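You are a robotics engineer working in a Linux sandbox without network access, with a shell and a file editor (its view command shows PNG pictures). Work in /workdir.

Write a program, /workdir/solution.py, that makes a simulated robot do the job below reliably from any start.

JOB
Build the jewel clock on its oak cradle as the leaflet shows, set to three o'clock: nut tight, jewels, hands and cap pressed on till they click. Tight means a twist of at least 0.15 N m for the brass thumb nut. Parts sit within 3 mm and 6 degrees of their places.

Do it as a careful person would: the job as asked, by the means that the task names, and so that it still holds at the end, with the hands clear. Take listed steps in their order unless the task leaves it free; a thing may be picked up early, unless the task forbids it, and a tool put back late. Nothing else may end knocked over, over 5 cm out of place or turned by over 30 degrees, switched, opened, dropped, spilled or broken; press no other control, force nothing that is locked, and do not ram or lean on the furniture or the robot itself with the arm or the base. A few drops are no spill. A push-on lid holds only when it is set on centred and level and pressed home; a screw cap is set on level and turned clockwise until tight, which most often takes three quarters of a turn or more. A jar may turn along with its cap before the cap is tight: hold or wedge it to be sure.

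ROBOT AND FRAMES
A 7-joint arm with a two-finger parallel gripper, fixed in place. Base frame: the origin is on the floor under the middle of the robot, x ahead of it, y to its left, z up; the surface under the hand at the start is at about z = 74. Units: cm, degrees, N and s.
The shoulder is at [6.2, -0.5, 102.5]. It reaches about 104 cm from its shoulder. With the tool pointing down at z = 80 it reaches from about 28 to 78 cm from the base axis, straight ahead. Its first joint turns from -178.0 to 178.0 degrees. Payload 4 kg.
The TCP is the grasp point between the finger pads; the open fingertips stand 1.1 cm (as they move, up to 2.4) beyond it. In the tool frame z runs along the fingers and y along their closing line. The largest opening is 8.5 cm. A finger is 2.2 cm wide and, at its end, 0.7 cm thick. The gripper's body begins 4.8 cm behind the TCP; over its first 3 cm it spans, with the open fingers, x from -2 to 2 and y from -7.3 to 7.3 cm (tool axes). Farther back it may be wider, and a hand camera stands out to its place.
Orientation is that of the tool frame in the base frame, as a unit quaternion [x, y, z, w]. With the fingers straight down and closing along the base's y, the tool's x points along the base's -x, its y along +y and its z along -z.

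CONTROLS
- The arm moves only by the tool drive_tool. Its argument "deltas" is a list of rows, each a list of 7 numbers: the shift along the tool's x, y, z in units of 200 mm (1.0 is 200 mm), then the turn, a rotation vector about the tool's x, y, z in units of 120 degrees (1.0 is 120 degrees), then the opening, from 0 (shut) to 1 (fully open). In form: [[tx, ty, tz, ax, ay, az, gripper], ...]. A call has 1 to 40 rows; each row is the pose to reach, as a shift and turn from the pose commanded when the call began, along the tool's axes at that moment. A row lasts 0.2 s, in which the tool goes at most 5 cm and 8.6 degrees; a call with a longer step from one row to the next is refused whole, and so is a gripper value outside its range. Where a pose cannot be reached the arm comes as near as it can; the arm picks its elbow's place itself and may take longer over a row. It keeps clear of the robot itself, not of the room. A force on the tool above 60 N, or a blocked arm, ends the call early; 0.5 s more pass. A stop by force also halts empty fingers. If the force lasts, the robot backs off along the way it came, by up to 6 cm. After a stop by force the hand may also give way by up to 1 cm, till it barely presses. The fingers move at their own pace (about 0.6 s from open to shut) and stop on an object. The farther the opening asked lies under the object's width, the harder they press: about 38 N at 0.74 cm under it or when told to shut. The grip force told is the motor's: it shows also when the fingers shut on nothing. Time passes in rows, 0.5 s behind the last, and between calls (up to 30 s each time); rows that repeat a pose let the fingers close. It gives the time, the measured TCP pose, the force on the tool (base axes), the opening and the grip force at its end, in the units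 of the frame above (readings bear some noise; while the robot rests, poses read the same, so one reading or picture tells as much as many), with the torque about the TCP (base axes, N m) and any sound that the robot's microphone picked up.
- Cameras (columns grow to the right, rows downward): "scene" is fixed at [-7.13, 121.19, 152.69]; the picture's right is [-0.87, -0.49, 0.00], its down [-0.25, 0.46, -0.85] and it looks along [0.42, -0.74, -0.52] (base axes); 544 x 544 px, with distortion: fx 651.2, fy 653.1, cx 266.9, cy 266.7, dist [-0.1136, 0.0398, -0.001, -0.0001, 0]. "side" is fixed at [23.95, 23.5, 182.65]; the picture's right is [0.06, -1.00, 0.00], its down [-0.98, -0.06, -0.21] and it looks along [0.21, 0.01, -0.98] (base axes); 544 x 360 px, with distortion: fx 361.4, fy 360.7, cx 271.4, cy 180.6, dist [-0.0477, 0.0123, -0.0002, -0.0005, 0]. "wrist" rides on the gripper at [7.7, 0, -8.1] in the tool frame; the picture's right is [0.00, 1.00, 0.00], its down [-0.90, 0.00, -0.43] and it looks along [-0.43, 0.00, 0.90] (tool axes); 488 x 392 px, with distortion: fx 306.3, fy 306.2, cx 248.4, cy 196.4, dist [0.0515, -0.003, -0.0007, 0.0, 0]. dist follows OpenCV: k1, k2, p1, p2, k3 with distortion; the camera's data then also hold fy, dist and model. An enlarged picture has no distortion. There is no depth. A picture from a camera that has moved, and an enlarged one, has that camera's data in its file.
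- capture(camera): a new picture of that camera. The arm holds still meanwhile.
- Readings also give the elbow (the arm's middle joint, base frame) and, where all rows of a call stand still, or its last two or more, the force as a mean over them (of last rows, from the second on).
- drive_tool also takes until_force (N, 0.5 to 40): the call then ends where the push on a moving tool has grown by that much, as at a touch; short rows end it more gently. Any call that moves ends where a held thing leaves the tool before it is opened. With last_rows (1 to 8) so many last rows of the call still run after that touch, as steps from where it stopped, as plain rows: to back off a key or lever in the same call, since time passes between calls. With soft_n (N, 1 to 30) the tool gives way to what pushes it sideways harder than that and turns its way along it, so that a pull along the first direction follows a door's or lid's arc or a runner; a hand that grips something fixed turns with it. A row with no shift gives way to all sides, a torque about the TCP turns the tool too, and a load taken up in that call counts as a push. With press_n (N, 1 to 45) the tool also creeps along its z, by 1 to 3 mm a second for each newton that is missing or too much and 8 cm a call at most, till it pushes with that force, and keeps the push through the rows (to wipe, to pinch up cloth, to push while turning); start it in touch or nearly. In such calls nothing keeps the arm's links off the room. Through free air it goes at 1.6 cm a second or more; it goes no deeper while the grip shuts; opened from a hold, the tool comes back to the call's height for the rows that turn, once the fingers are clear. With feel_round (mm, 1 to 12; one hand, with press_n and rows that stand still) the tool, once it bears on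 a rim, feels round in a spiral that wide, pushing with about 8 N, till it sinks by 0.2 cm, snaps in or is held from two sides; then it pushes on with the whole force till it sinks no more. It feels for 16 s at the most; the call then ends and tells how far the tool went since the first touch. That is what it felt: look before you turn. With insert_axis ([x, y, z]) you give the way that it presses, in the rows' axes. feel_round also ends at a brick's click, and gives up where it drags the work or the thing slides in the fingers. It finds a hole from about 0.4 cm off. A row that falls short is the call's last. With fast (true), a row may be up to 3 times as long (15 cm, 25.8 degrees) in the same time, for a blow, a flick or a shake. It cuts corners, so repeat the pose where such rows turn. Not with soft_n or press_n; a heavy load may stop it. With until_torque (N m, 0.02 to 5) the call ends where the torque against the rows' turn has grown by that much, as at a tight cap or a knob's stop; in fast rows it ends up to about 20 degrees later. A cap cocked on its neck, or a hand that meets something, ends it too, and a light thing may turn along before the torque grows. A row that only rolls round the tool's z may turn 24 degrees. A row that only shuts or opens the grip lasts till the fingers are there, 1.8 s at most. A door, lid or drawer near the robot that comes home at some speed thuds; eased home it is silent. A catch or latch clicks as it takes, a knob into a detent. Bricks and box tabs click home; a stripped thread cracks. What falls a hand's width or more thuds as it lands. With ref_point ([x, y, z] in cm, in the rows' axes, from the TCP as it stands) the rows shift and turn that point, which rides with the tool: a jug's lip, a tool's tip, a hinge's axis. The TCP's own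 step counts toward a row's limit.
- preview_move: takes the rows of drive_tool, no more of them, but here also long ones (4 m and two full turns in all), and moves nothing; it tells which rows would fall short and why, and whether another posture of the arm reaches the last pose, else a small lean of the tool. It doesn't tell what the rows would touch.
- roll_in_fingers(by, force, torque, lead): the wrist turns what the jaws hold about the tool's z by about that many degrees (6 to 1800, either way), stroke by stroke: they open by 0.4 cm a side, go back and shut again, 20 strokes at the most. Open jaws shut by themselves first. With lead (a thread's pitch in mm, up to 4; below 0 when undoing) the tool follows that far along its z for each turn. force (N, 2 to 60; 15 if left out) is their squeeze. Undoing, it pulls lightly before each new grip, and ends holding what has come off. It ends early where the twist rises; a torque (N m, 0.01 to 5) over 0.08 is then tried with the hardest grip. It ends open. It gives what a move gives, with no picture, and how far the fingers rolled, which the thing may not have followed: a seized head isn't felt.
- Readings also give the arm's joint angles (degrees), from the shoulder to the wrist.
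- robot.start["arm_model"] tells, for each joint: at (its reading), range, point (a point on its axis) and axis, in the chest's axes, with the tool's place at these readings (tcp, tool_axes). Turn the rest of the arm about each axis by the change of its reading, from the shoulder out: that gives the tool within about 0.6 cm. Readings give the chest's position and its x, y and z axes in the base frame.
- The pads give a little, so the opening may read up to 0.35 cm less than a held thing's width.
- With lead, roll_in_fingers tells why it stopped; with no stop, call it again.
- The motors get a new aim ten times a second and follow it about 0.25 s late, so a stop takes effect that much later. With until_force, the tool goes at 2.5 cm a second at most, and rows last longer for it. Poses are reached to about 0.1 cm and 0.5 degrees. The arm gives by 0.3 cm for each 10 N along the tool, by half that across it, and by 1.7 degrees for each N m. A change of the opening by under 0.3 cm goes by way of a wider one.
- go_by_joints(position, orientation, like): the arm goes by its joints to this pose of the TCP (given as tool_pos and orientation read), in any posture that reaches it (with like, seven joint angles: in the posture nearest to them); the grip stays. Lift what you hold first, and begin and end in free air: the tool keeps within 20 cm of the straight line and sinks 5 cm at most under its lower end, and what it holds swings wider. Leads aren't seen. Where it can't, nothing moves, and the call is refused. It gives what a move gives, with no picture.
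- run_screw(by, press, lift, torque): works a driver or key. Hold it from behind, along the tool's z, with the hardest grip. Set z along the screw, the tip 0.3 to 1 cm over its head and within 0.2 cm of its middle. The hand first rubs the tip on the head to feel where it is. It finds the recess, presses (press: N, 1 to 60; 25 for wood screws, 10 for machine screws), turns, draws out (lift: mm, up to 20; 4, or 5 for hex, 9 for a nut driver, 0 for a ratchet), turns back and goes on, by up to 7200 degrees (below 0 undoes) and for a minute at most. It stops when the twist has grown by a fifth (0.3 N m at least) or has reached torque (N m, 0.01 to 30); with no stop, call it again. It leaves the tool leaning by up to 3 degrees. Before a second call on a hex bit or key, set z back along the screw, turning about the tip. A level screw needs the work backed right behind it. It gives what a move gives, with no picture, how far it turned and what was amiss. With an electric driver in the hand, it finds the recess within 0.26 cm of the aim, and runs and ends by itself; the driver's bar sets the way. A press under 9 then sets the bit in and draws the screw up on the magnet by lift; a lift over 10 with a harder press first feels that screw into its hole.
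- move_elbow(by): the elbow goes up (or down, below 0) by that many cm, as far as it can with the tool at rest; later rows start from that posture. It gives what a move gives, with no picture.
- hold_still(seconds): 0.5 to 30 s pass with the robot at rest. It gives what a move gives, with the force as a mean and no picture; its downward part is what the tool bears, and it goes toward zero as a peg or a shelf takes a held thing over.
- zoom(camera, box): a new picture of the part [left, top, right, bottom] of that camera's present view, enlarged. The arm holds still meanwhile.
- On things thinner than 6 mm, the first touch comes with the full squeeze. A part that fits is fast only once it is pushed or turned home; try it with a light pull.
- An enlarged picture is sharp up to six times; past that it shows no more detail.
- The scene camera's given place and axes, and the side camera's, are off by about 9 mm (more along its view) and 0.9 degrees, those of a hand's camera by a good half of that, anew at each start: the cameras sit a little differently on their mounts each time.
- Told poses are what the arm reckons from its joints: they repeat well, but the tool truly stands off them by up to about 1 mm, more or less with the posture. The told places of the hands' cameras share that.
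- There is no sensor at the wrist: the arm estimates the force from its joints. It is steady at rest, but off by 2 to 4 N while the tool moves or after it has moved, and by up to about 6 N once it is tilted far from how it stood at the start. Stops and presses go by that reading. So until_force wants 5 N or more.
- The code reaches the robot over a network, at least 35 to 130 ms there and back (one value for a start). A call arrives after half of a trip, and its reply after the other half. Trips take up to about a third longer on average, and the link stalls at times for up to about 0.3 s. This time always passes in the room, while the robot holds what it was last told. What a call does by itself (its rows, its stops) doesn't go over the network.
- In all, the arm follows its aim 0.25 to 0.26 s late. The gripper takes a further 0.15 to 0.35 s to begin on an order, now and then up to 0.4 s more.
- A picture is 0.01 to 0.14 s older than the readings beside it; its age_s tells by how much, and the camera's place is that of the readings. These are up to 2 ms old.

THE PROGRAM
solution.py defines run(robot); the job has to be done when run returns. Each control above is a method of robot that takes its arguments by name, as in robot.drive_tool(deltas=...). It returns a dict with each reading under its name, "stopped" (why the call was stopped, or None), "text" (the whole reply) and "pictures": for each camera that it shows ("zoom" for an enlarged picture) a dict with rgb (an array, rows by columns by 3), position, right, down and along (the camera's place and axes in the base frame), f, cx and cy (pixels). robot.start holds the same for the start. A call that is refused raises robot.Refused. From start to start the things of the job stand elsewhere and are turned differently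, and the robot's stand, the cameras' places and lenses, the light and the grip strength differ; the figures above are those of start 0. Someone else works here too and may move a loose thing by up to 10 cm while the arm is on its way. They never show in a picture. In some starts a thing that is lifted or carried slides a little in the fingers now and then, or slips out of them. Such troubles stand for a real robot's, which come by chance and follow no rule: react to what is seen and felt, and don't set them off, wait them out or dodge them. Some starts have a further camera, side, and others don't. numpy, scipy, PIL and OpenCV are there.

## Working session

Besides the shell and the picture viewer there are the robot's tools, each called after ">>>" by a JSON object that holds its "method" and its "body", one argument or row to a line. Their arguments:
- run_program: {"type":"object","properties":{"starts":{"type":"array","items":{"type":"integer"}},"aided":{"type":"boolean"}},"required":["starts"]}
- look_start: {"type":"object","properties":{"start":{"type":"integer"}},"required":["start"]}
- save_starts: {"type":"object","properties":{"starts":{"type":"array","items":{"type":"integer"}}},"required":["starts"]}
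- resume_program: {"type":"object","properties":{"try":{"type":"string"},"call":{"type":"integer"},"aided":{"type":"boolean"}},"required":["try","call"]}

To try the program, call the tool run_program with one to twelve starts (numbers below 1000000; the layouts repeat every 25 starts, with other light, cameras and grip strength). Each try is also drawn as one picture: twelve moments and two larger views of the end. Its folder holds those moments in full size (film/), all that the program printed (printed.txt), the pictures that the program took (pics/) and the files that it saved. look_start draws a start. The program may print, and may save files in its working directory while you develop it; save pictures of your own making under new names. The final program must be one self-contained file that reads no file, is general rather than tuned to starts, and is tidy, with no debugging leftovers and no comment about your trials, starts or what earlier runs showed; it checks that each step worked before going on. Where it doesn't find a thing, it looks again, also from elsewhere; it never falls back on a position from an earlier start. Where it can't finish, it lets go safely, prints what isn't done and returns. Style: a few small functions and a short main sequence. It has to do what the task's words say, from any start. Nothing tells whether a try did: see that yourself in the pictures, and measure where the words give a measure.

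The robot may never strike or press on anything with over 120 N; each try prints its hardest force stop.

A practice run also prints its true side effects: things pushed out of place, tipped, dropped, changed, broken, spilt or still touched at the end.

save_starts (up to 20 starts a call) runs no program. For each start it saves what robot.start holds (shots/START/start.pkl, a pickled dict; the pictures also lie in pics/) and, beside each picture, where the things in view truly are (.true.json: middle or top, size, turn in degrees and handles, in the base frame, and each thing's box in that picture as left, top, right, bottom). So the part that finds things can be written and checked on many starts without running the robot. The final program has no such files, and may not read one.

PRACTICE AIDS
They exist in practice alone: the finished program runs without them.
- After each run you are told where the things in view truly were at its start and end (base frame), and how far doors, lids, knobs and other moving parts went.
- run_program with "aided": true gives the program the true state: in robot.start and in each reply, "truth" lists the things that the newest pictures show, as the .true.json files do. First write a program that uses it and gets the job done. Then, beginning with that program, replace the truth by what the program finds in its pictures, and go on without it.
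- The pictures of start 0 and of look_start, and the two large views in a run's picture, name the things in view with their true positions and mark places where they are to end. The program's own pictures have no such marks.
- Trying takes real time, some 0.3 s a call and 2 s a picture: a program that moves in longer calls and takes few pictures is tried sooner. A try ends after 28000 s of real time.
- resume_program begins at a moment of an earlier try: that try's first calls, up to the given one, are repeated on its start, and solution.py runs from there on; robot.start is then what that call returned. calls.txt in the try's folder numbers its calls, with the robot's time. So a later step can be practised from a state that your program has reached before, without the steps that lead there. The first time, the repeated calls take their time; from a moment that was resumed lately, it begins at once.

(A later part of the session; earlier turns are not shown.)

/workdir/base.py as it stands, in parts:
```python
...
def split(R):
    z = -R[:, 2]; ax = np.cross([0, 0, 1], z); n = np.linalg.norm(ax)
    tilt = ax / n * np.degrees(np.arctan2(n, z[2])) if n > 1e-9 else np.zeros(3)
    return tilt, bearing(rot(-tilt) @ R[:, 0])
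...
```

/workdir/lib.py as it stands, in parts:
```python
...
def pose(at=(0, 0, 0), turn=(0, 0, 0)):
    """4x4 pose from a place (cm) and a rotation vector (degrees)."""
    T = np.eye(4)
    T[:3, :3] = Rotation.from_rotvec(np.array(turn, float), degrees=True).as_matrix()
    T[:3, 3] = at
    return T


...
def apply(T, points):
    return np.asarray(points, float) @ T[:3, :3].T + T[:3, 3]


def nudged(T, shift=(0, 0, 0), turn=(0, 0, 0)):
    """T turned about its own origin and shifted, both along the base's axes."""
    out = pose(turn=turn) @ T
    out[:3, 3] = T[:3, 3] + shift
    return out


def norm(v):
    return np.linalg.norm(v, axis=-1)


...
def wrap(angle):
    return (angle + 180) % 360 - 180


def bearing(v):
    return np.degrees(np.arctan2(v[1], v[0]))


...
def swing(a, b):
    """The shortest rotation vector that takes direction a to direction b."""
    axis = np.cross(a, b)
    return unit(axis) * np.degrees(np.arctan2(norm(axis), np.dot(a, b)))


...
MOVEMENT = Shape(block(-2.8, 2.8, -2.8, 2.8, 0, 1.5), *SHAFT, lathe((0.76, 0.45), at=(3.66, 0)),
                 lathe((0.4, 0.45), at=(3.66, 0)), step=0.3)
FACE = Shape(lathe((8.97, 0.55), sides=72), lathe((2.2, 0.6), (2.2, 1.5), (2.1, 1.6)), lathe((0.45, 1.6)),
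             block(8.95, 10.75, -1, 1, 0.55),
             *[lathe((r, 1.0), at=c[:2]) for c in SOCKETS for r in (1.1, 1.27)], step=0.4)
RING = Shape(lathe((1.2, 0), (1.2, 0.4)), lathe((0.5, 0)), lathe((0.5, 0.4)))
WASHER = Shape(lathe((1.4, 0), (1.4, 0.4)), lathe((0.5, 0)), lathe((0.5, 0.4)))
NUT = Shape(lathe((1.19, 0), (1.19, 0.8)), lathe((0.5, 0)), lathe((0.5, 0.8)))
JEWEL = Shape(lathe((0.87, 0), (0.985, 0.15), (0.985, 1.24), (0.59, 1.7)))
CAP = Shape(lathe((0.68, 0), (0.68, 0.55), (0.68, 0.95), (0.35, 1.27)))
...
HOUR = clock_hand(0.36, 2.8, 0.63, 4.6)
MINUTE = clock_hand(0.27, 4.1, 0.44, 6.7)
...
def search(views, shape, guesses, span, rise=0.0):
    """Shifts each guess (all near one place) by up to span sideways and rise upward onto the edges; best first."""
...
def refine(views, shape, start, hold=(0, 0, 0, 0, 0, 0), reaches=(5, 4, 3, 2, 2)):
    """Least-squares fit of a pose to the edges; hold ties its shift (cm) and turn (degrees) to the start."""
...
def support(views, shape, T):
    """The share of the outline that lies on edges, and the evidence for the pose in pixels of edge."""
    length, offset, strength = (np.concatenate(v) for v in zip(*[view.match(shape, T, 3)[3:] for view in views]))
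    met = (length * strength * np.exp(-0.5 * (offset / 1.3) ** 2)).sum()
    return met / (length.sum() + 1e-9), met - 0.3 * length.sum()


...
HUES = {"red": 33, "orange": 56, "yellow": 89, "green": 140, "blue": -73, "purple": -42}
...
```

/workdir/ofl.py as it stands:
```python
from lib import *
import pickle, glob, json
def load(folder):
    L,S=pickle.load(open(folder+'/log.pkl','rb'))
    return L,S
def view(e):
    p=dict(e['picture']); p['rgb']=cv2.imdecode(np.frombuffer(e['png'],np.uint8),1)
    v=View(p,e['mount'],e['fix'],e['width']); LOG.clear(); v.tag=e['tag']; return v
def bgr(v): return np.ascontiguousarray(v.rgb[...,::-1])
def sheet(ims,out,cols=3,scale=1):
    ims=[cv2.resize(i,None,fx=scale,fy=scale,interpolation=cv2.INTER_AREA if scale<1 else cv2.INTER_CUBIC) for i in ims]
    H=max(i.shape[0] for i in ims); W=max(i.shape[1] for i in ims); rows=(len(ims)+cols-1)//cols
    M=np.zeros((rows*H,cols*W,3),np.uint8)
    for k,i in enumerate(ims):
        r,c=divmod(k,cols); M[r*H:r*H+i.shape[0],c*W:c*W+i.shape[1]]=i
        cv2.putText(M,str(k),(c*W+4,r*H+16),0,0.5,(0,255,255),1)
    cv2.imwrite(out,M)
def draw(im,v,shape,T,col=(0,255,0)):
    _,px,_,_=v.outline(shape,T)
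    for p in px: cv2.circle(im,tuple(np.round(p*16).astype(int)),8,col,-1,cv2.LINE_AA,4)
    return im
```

View /workdir/v/b.png

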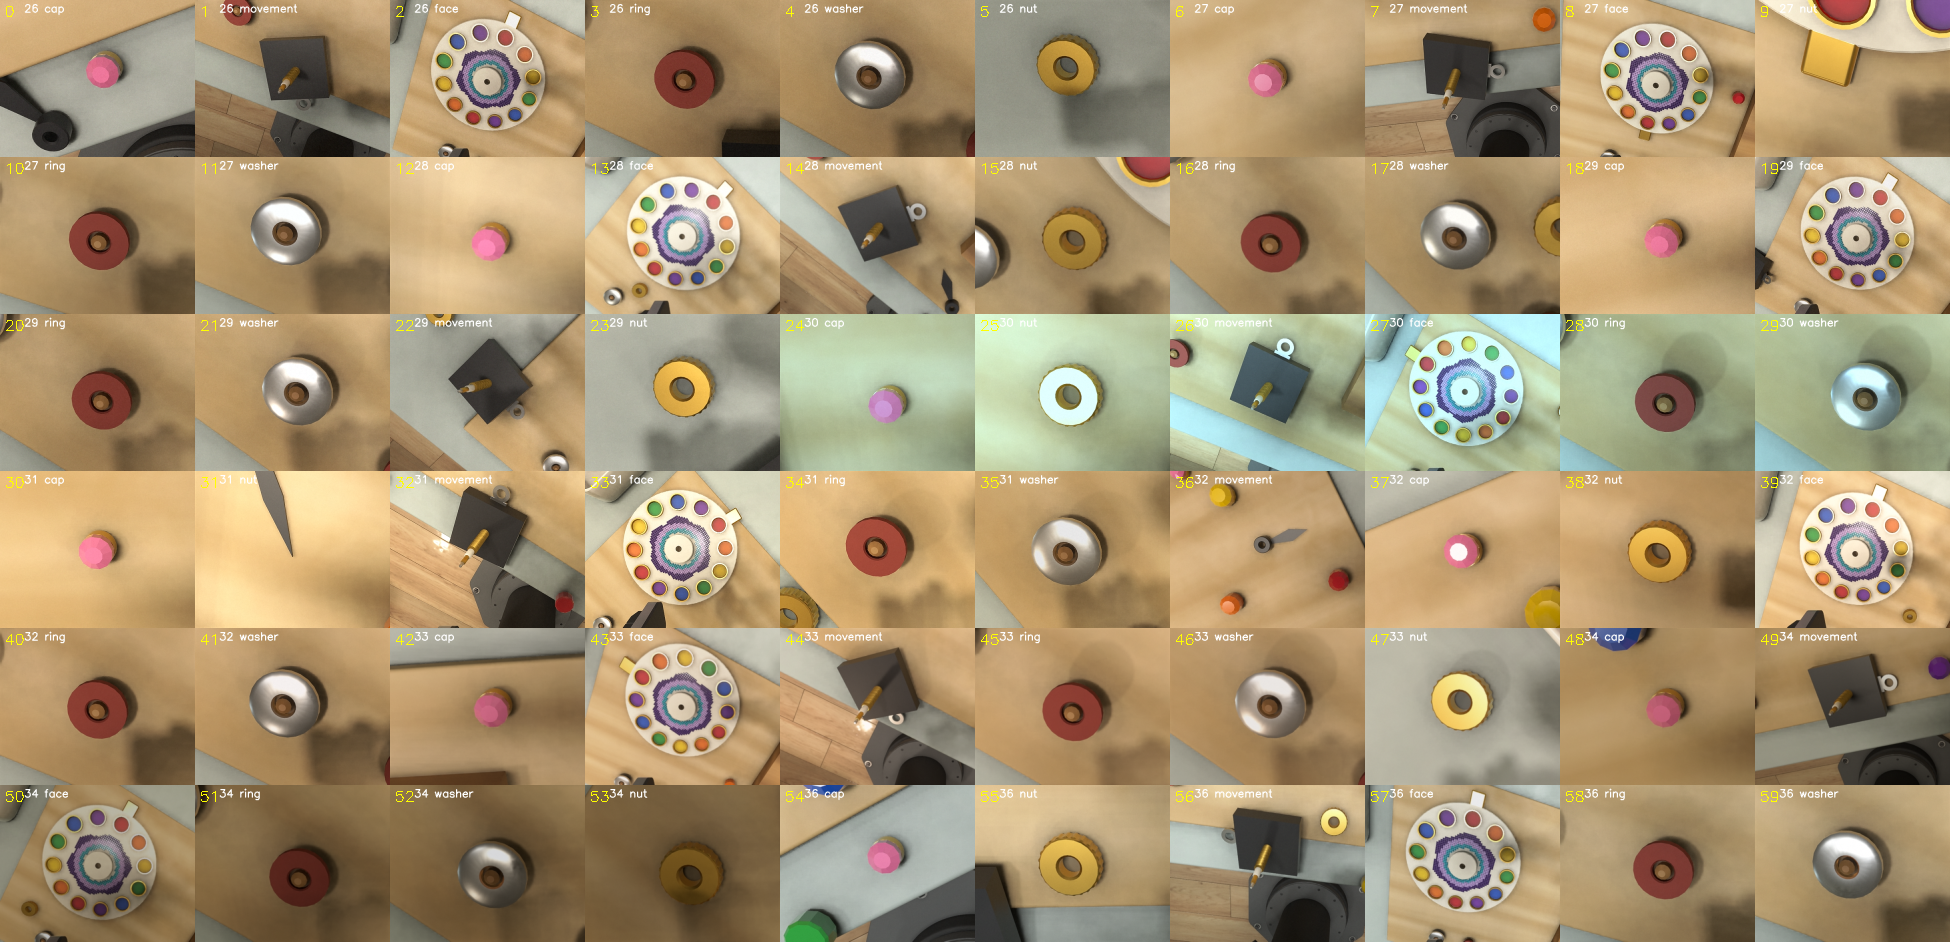

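View /workdir/v/a.png

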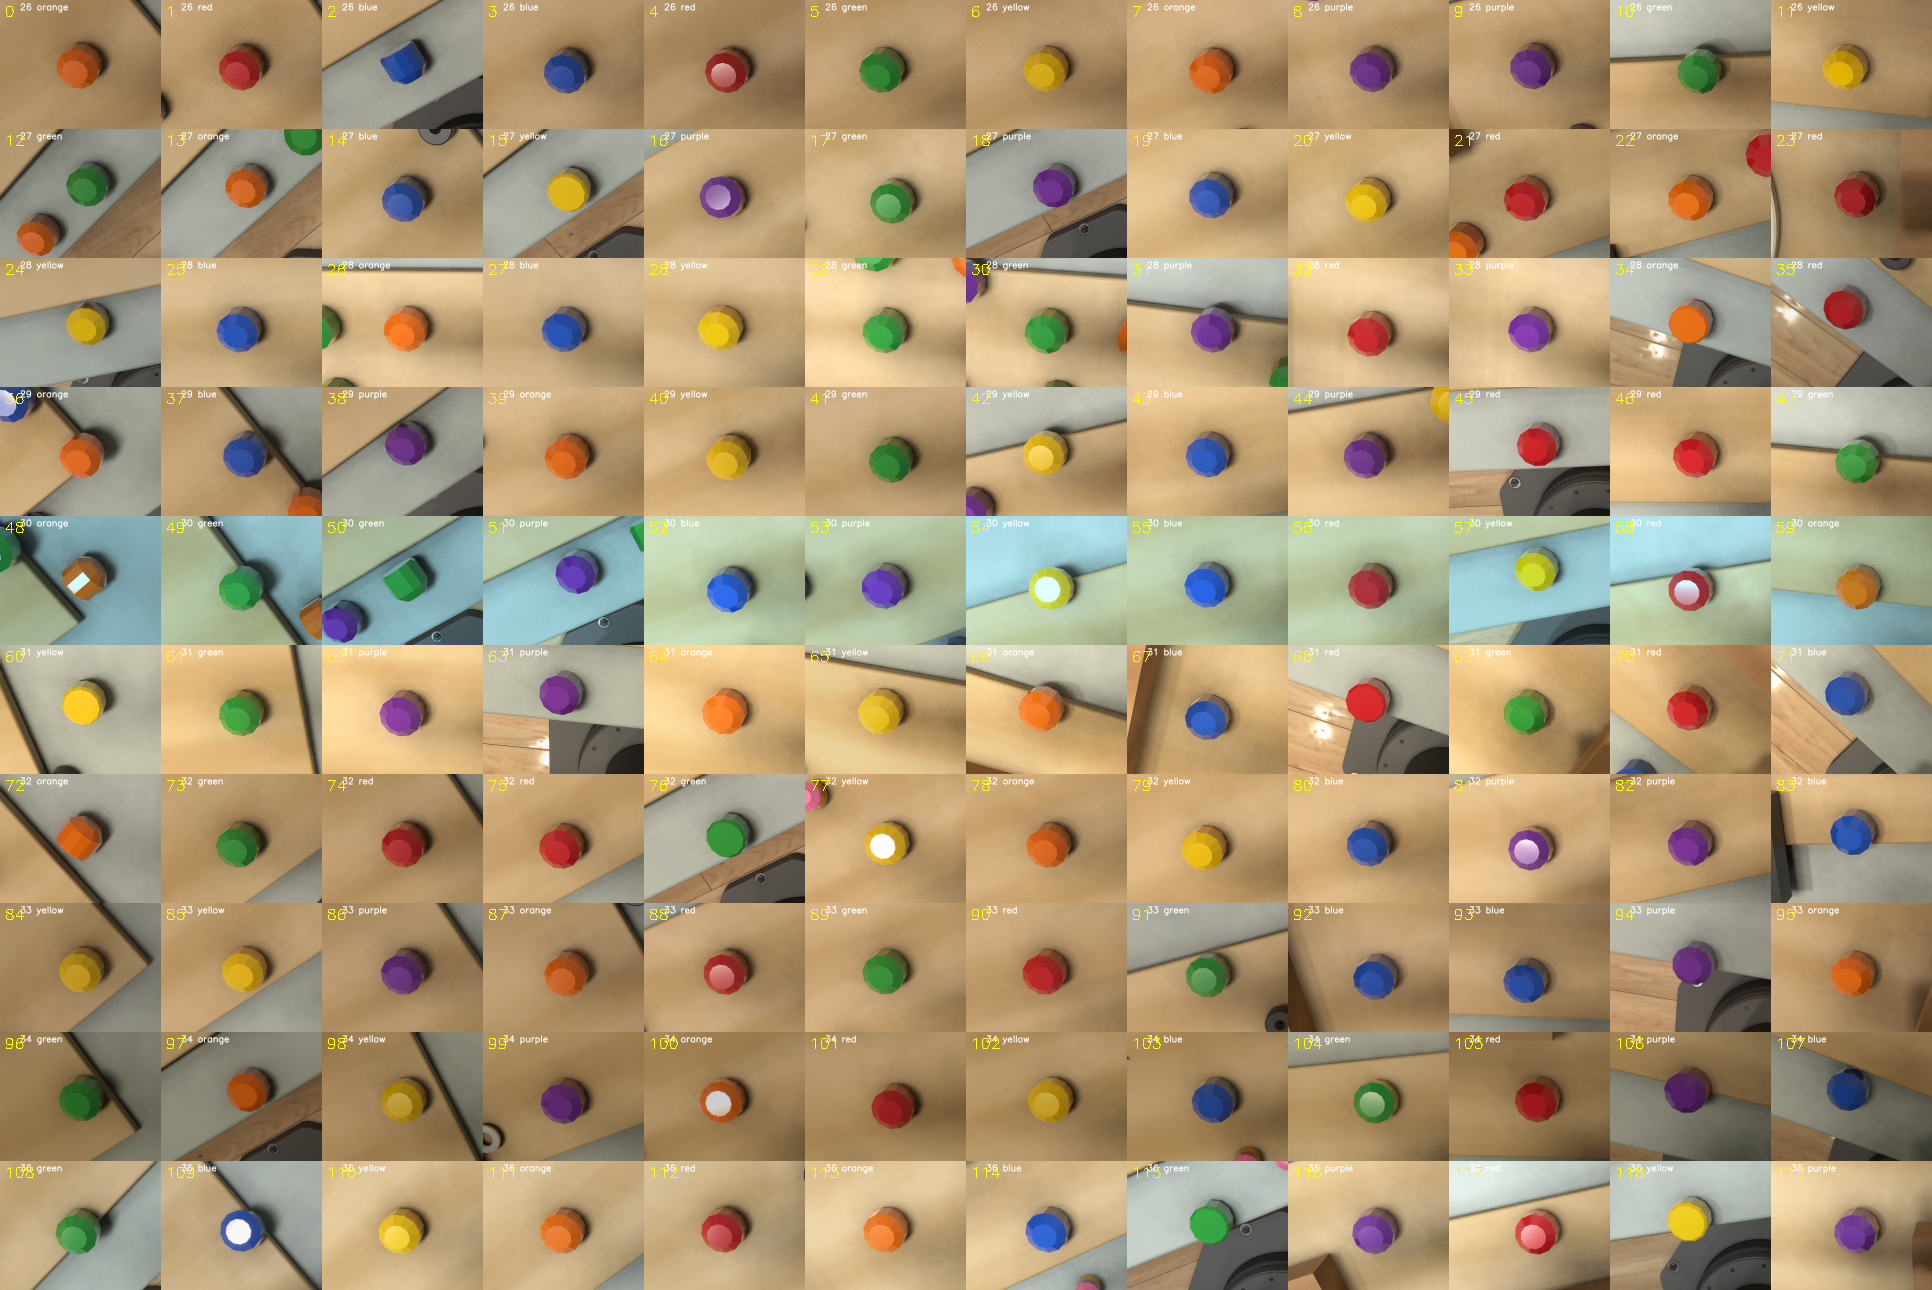

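```bash
cd /workdir && cat > t7.py <<'EOF'
from ofl import *
import sys,time
from multiprocessing import Pool
def turned(yaws,*tilts): return [pose(turn=y*Z)@pose(turn=t) for t in tilts for y in yaws]
UP=[np.eye(4)]
TUMBLED=UP+turned([0],180*X)+turned(range(0,360,15),90*Y)
def hyp(kind,cradle):
    if kind in HUES: return [JEWEL],TUMBLED,1.3,1
    if kind=='cap': return [CAP],TUMBLED,1.3,1
    if kind in('ring','washer','nut'): return [dict(ring=RING,washer=WASHER,nut=NUT)[kind]],UP+turned(range(0,180,15),90*Y),1.3,1
    if kind=='hand': return [HOUR,MINUTE],turned(range(0,360,6),0*X,-16*Y,90*X,-90*X),3.5,1
    if kind=='face': return [FACE],turned(range(0,30,3),0*X),2.5,12
    if kind=='movement': return [MOVEMENT],[pose(turn=t)@T for T in turned(range(0,90,6),0*X) for t in (0*X,15*X,-15*X,15*Y,-15*Y)],2.2,4
def job(s):
    L,S=load(f'runs/012_start{s}'); cradle=S['cradle']; out=[]; ims=[]
    truth=json.load(open(f'shots/{s%25}/pics/000_scene.true.json'))['things']
    for kind,p,n in S['spots']:
        if kind not in sys.argv[1].split(',') and not (kind in HUES and 'jewel' in sys.argv[1]): continue
        vs=[view(L[n]),view(L[n+1])]; t0=time.time()
        shapes,rots,span,sym=hyp(kind,cradle); res=[]
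        for shape in shapes:
            G=[]
            for R in rots:
                T=cradle@R; T[:3,3]=0
                c=apply(T,shape.corners); mid=apply(T,[0,0,shape.corners[:,2].max()/2 if kind!='movement' else 1])
                G.append(nudged(T,[p[0]-mid[0],p[1]-mid[1],cradle[2,3]-2.8-c[:,2].min()]))
            c=search(vs,shape,G,span,1.4 if kind in('ring','washer') else 0.9)
            F=[refine(vs,shape,T) for T in c[:6]]
            if sym>1:
                T=max(F,key=lambda T:support(vs,shape,T)[1]); F=[refine(vs,shape,T@pose(turn=360*k/sym*Z)) for k in range(sym)]
            res+=[(support(vs,shape,T),shape,T) for T in F]
        res.sort(key=lambda r:-r[0][1]); (sh,ev),shape,T=res[0]
        other=[r[0][1] for r in res if r[1] is not shape or norm(swing(r[2][:3,2],T[:3,2]))>25 or (kind in('face','movement','hand') and norm(swing(r[2][:3,0],T[:3,0]))>20)]
        mid=apply(T,[{'movement':0.8,'face':0.9}.get(kind,0),0,shape.corners[:,2].max()/2])
        t=min(truth,key=lambda t:norm(np.array(t['centre'])-mid)); err=mid-t['centre']
        tilt=norm(swing(Z,T[:3,2])) if T[2,2]>-0.9999 else 180
        out.append(f"{s} {kind}{'H' if shape is HOUR else 'M' if shape is MINUTE else ''} sh {sh:.2f} ev {ev:.0f} vs {max(other+[0]):.0f} tilt {tilt:.0f} low {apply(T,shape.corners)[:,2].min():.2f} "+(f"true {t['tilt']} err {err.round(2)} dyaw {wrap(bearing(T[:3,0])-t['yaw']-90):.0f}" if norm(err)<2 else '')+f" {time.time()-t0:.1f}s")
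        ims.append(draw(bgr(vs[0]),vs[0],shape,T))
    return out,ims
if __name__=='__main__':
    cv2.setNumThreads(1)
    R=Pool(2).map(job,(26,27,28,29,30,31,32,33,34,36))
    open('v/out.txt','w').write('\n'.join(l for o,_ in R for l in o)+'\n')
    sheet([i for _,ims in R for i in ims],'v/a.png',int(sys.argv[2]),float(sys.argv[3]))
EOF
export OMP_NUM_THREADS=1 OPENBLAS_NUM_THREADS=1; time python3 t7.py jewel 12 0.33; awk '{ if ($4<0.55 || $10>4 || $6<$8*1.5 || ($14!="" && $14>0 && $13=="true")) print }' v/out.txt
```

```text
26 red sh 0.54 ev 385 vs 190 tilt 3 low 74.84 true 0 err [-0.07  0.01  0.03] dyaw 149 0.1s
26 blue sh 0.63 ev 504 vs 191 tilt 90 low 74.06 true 90 err [-0.1   0.    0.05] dyaw 81 0.1s
27 yellow sh 0.76 ev 817 vs 489 tilt 180 low 73.93 true 180 err [-0.1   0.07 -0.02] dyaw 28 0.1s
28 orange sh 0.75 ev 813 vs 477 tilt 180 low 73.93 true 180 err [ 0.02 -0.18 -0.02] dyaw 135 0.1s
30 orange sh 0.69 ev 530 vs 130 tilt 91 low 74.05 true 90 err [ 0.01 -0.07  0.04] dyaw -114 0.1s
30 green sh 0.65 ev 517 vs 147 tilt 91 low 73.97 true 90 err [ 0.04 -0.15 -0.04] dyaw -74 0.1s
31 yellow sh 0.69 ev 704 vs 448 tilt 180 low 73.91 true 180 err [-0.02  0.   -0.03] dyaw 172 0.1s
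31 red sh 0.74 ev 798 vs 466 tilt 180 low 73.96 true 180 err [ 0.02 -0.01  0.01] dyaw 46 0.1s
32 orange sh 0.70 ev 537 vs 101 tilt 90 low 73.83 true 90 err [-0.09 -0.12 -0.18] dyaw -91 0.1s
32 green sh 0.68 ev 675 vs 385 tilt 180 low 73.93 true 180 err [-0.03 -0.15 -0.02] dyaw 165 0.1s
32 yellow sh 0.53 ev 374 vs 193 tilt 4 low 74.82 true 0 err [-0.07 -0.12  0.02] dyaw -120 0.1s
34 red sh 0.40 ev 151 vs 89 tilt 0 low 74.53 true 0 err [-0.17 -0.2  -0.31] dyaw -91 0.1s
36 green sh 0.76 ev 831 vs 490 tilt 180 low 74.01 true 180 err [0.12 0.06 0.06] dyaw -165 0.1s
36 yellow sh 0.79 ev 885 vs 518 tilt 180 low 74.04 true 180 err [0.03 0.07 0.09] dyaw -1 0.1s
real	0m18.235s
user	0m29.603s
sys	0m0.370s
```

```bash
cd /workdir && export OMP_NUM_THREADS=1 OPENBLAS_NUM_THREADS=1; python3 - <<'EOF'
import re,numpy as np
E=[];S=[]
for l in open('v/out.txt'):
    m=re.search(r'err \[(.*?)\]',l); S.append([float(l.split()[k]) for k in (3,5,7,9)])
    if m: E.append([float(x) for x in m.group(1).split()])
E=np.array(E);S=np.array(S); print(E.mean(0),E.std(0),abs(E).max(0)); print(np.percentile(S[:,0],[0,5,50,95]),np.percentile(np.minimum(S[:,3]%90,90-S[:,3]%90),[50,90,99]))
EOF
time python3 t7.py cap,nut,ring,washer,movement,face,hand 10 0.4; sort -k2,2 -s v/out.txt | cut -c1-110
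```

```text
[-0.01663636 -0.01718182  0.03490909] [0.06138222 0.07714369 0.09945986] [0.17 0.2  0.35]
[0.4    0.62   0.77   0.8305] [0.   1.   2.81]
26 cap sh 0.68 ev 479 vs 330 tilt 1 low 74.13  0.1s
27 cap sh 0.81 ev 652 vs 428 tilt 0 low 74.82  0.1s
28 cap sh 0.68 ev 490 vs 327 tilt 0 low 74.66  0.1s
29 cap sh 0.78 ev 620 vs 438 tilt 0 low 74.82  0.1s
30 cap sh 0.84 ev 702 vs 482 tilt 0 low 75.05  0.1s
31 cap sh 0.81 ev 666 vs 456 tilt 0 low 75.01  0.1s
32 cap sh 0.77 ev 615 vs 443 tilt 0 low 74.99  0.1s
33 cap sh 0.78 ev 624 vs 435 tilt 0 low 74.77  0.1s
34 cap sh 0.79 ev 635 vs 435 tilt 0 low 74.83  0.1s
36 cap sh 0.75 ev 581 vs 344 tilt 0 low 74.11  0.1s
26 face sh 0.84 ev 4510 vs 4417 tilt 0 low 75.43 true 0 err [-0.15  0.03  0.05] dyaw -0 0.7s
27 face sh 0.87 ev 4724 vs 4619 tilt 0 low 75.47 true 0 err [-0.15  0.11  0.04] dyaw -0 0.7s
28 face sh 0.78 ev 4054 vs 3979 tilt 0 low 75.31 true 0 err [ 0.06 -0.06 -0.13] dyaw 0 0.7s
29 face sh 0.82 ev 4368 vs 4259 tilt 0 low 75.41 true 0 err [-0.17  0.07 -0.  ] dyaw -0 0.7s
30 face sh 0.79 ev 4124 vs 4018 tilt 0 low 75.58 true 0 err [-0.1   0.07  0.2 ] dyaw -0 0.7s
31 face sh 0.88 ev 4856 vs 4741 tilt 0 low 75.59 true 0 err [-0.05  0.08  0.18] dyaw -0 0.7s
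32 face sh 0.84 ev 4490 vs 4387 tilt 0 low 75.42 true 0 err [-0.03  0.01 -0.02] dyaw -0 0.7s
33 face sh 0.79 ev 4163 vs 4109 tilt 0 low 75.45 true 0 err [-0.02  0.12  0.03] dyaw -0 0.7s
34 face sh 0.79 ev 4151 vs 4056 tilt 1 low 75.44 true 0 err [-0.06  0.07  0.11] dyaw 0 0.6s
36 face sh 0.79 ev 4175 vs 4098 tilt 0 low 75.48 true 0 err [0.14 0.13 0.04] dyaw -0 0.7s
26 handH sh 0.72 ev 392 vs 240 tilt 14 low 73.93  2.0s
27 handH sh 0.89 ev 552 vs 328 tilt 3 low 74.75  1.9s
28 handH sh 0.83 ev 467 vs 178 tilt 1 low 74.57  1.7s
29 handH sh 0.81 ev 483 vs 208 tilt 2 low 74.81  1.7s
30 handH sh 0.86 ev 553 vs 211 tilt 0 low 74.83  1.5s
31 handH sh 0.85 ev 520 vs 262 tilt 1 low 73.98  1.5s
33 handH sh 0.78 ev 424 vs 201 tilt 1 low 73.93  2.1s
34 handH sh 0.82 ev 475 vs 212 tilt 1 low 75.01  1.5s
36 handH sh 0.82 ev 502 vs 197 tilt 2 low 74.81  1.4s
26 handM sh 0.83 ev 600 vs 282 tilt 2 low 74.84  1.6s
27 handM sh 0.81 ev 607 vs 273 tilt 1 low 74.89  1.7s
28 handM sh 0.75 ev 443 vs 245 tilt 2 low 73.88  1.4s
29 handM sh 0.52 ev 248 vs 217 tilt 8 low 73.83  1.4s
30 handM sh 0.84 ev 548 vs 171 tilt 0 low 75.10  1.6s
31 handM sh 0.92 ev 628 vs 254 tilt 1 low 74.82  1.6s
32 handM sh 0.84 ev 520 vs 172 tilt 1 low 73.83  1.6s
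32 handM sh 0.60 ev 190 vs 157 tilt 80 low 74.13  2.1s
33 handM sh 0.83 ev 536 vs 175 tilt 3 low 74.84  1.9s
34 handM sh 0.60 ev 339 vs 202 tilt 26 low 74.08  1.4s
36 handM sh 0.84 ev 590 vs 159 tilt 2 low 74.72  1.4s
26 movement sh 0.80 ev 1368 vs 1207 tilt 0 low 75.11 true 0 err [-0.11 -0.01  0.21] dyaw 0 0.5s
27 movement sh 0.81 ev 1374 vs 1237 tilt 13 low 74.00 true 13 err [-0.19  0.06  0.01] dyaw 0 0.6s
28 movement sh 0.70 ev 1092 vs 903 tilt 0 low 74.80 true 0 err [ 0.03 -0.14 -0.1 ] dyaw 0 0.5s
29 movement sh 0.74 ev 1070 vs 901 tilt 14 low 73.97 true 14 err [-0.18  0.08  0.02] dyaw 0 0.5s
30 movement sh 0.81 ev 1358 vs 1107 tilt 0 low 75.10 true 0 err [-0.01 -0.09  0.2 ] dyaw -0 0.5s
31 movement sh 0.78 ev 1358 vs 1182 tilt 14 low 74.09 true 14 err [-0.01 -0.    0.11] dyaw 0 0.5s
32 movement sh 0.13 ev -400 vs 0 tilt 16 low 73.83  0.5s
33 movement sh 0.79 ev 1236 vs 1092 tilt 13 low 74.07 true 13 err [-0.02  0.12  0.13] dyaw 1 0.6s
34 movement sh 0.76 ev 1290 vs 1082 tilt 0 low 75.00 true 0 err [ 0.06 -0.01  0.08] dyaw -0 0.5s
36 movement sh 0.76 ev 1299 vs 1175 tilt 17 low 74.02 true 17 err [0.09 0.06 0.09] dyaw 0 0.6s
26 nut sh 0.68 ev 651 vs 57 tilt 5 low 74.12 true 0 err [-0.07  0.04  0.22] dyaw 122 0.1s
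27 nut sh 0.34 ev 57 vs 0 tilt 89 low 74.69  0.1s
28 nut sh 0.61 ev 540 vs 0 tilt 3 low 74.58 true 0 err [-0.05 -0.14 -0.25] dyaw 121 0.1s
29 nut sh 0.68 ev 627 vs 0 tilt 4 low 73.75 true 0 err [-0.12 -0.03 -0.17] dyaw 115 0.1s
30 nut sh 0.70 ev 698 vs 0 tilt 5 low 75.15 true 0 err [ 0.03 -0.03  0.35] dyaw 31 0.1s
31 nut sh 0.20 ev -154 vs 0 tilt 88 low 75.23  0.1s
32 nut sh 0.68 ev 666 vs 0 tilt 3 low 74.71 true 0 err [-0.11 -0.14 -0.12] dyaw 77 0.1s
33 nut sh 0.67 ev 628 vs 0 tilt 3 low 73.95 true 0 err [-0.    0.03  0.02] dyaw 62 0.1s
34 nut sh 0.65 ev 610 vs 6 tilt 5 low 74.91 true 0 err [-0.03  0.03  0.1 ] dyaw 165 0.1s
36 nut sh 0.71 ev 734 vs 20 tilt 4 low 74.97 true 0 err [0.05 0.09 0.14] dyaw 76 0.1s
26 ring sh 0.89 ev 991 vs 0 tilt 1 low 75.94 true 0 err [-0.07 -0.02  0.05] dyaw -0 0.1s
27 ring sh 0.92 ev 1046 vs 0 tilt 0 low 75.89 true 0 err [-0.14 -0.   -0.  ] dyaw -0 0.1s
28 ring sh 0.85 ev 917 vs 0 tilt 0 low 75.71 true 0 err [-0.03 -0.13 -0.18] dyaw 0 0.1s
29 ring sh 0.90 ev 1002 vs 0 tilt 1 low 75.86 true 0 err [-0.03  0.09 -0.02] dyaw -0 0.1s
30 ring sh 0.88 ev 977 vs 0 tilt 1 low 75.91 true 0 err [-0.03 -0.07  0.04] dyaw -0 0.1s
31 ring sh 0.87 ev 970 vs 0 tilt 2 low 75.82 true 0 err [-0.03 -0.   -0.05] dyaw -0 0.1s
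32 ring sh 0.88 ev 979 vs 0 tilt 0 low 75.81 true 0 err [ 0.   -0.08 -0.08] dyaw 0 0.1s
33 ring sh 0.88 ev 973 vs 0 tilt 1 low 75.83 true 0 err [-0.02  0.09 -0.06] dyaw -0 0.1s
34 ring sh 0.80 ev 828 vs 0 tilt 2 low 75.72 true 0 err [-0.09 -0.03 -0.13] dyaw -0 0.1s
36 ring sh 0.89 ev 1001 vs 0 tilt 1 low 75.85 true 0 err [ 0.05  0.04 -0.03] dyaw 0 0.1s
26 washer sh 0.73 ev 825 vs 18 tilt 0 low 75.87 true 0 err [-0.1   0.02 -0.02] dyaw -0 0.1s
27 washer sh 0.68 ev 734 vs 22 tilt 1 low 75.76 true 0 err [-0.08  0.04 -0.12] dyaw -0 0.1s
28 washer sh 0.67 ev 695 vs 0 tilt 0 low 75.69 true 0 err [ 0.02 -0.14 -0.21] dyaw 0 0.1s
29 washer sh 0.74 ev 843 vs 34 tilt 0 low 75.77 true 0 err [-0.07  0.02 -0.12] dyaw -0 0.1s
30 washer sh 0.64 ev 642 vs 5 tilt 3 low 75.82 true 0 err [ 0.05 -0.03 -0.01] dyaw -0 0.1s
31 washer sh 0.73 ev 825 vs 6 tilt 1 low 75.82 true 0 err [-0.06  0.03 -0.05] dyaw -0 0.1s
32 washer sh 0.64 ev 656 vs 2 tilt 9 low 75.59 true 0 err [-0.06 -0.17 -0.1 ] dyaw -2 0.1s
33 washer sh 0.73 ev 828 vs 28 tilt 2 low 75.62 true 0 err [-0.05  0.07 -0.24] dyaw 0 0.1s
34 washer sh 0.69 ev 740 vs 0 tilt 4 low 75.37 true 0 err [-0.04 -0.07 -0.44] dyaw 0 0.1s
36 washer sh 0.76 ev 868 vs 20 tilt 0 low 75.82 true 0 err [ 0.11  0.08 -0.07] dyaw -0 0.1s
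real	0m33.540s
user	0m58.166s
sys	0m0.328s
```

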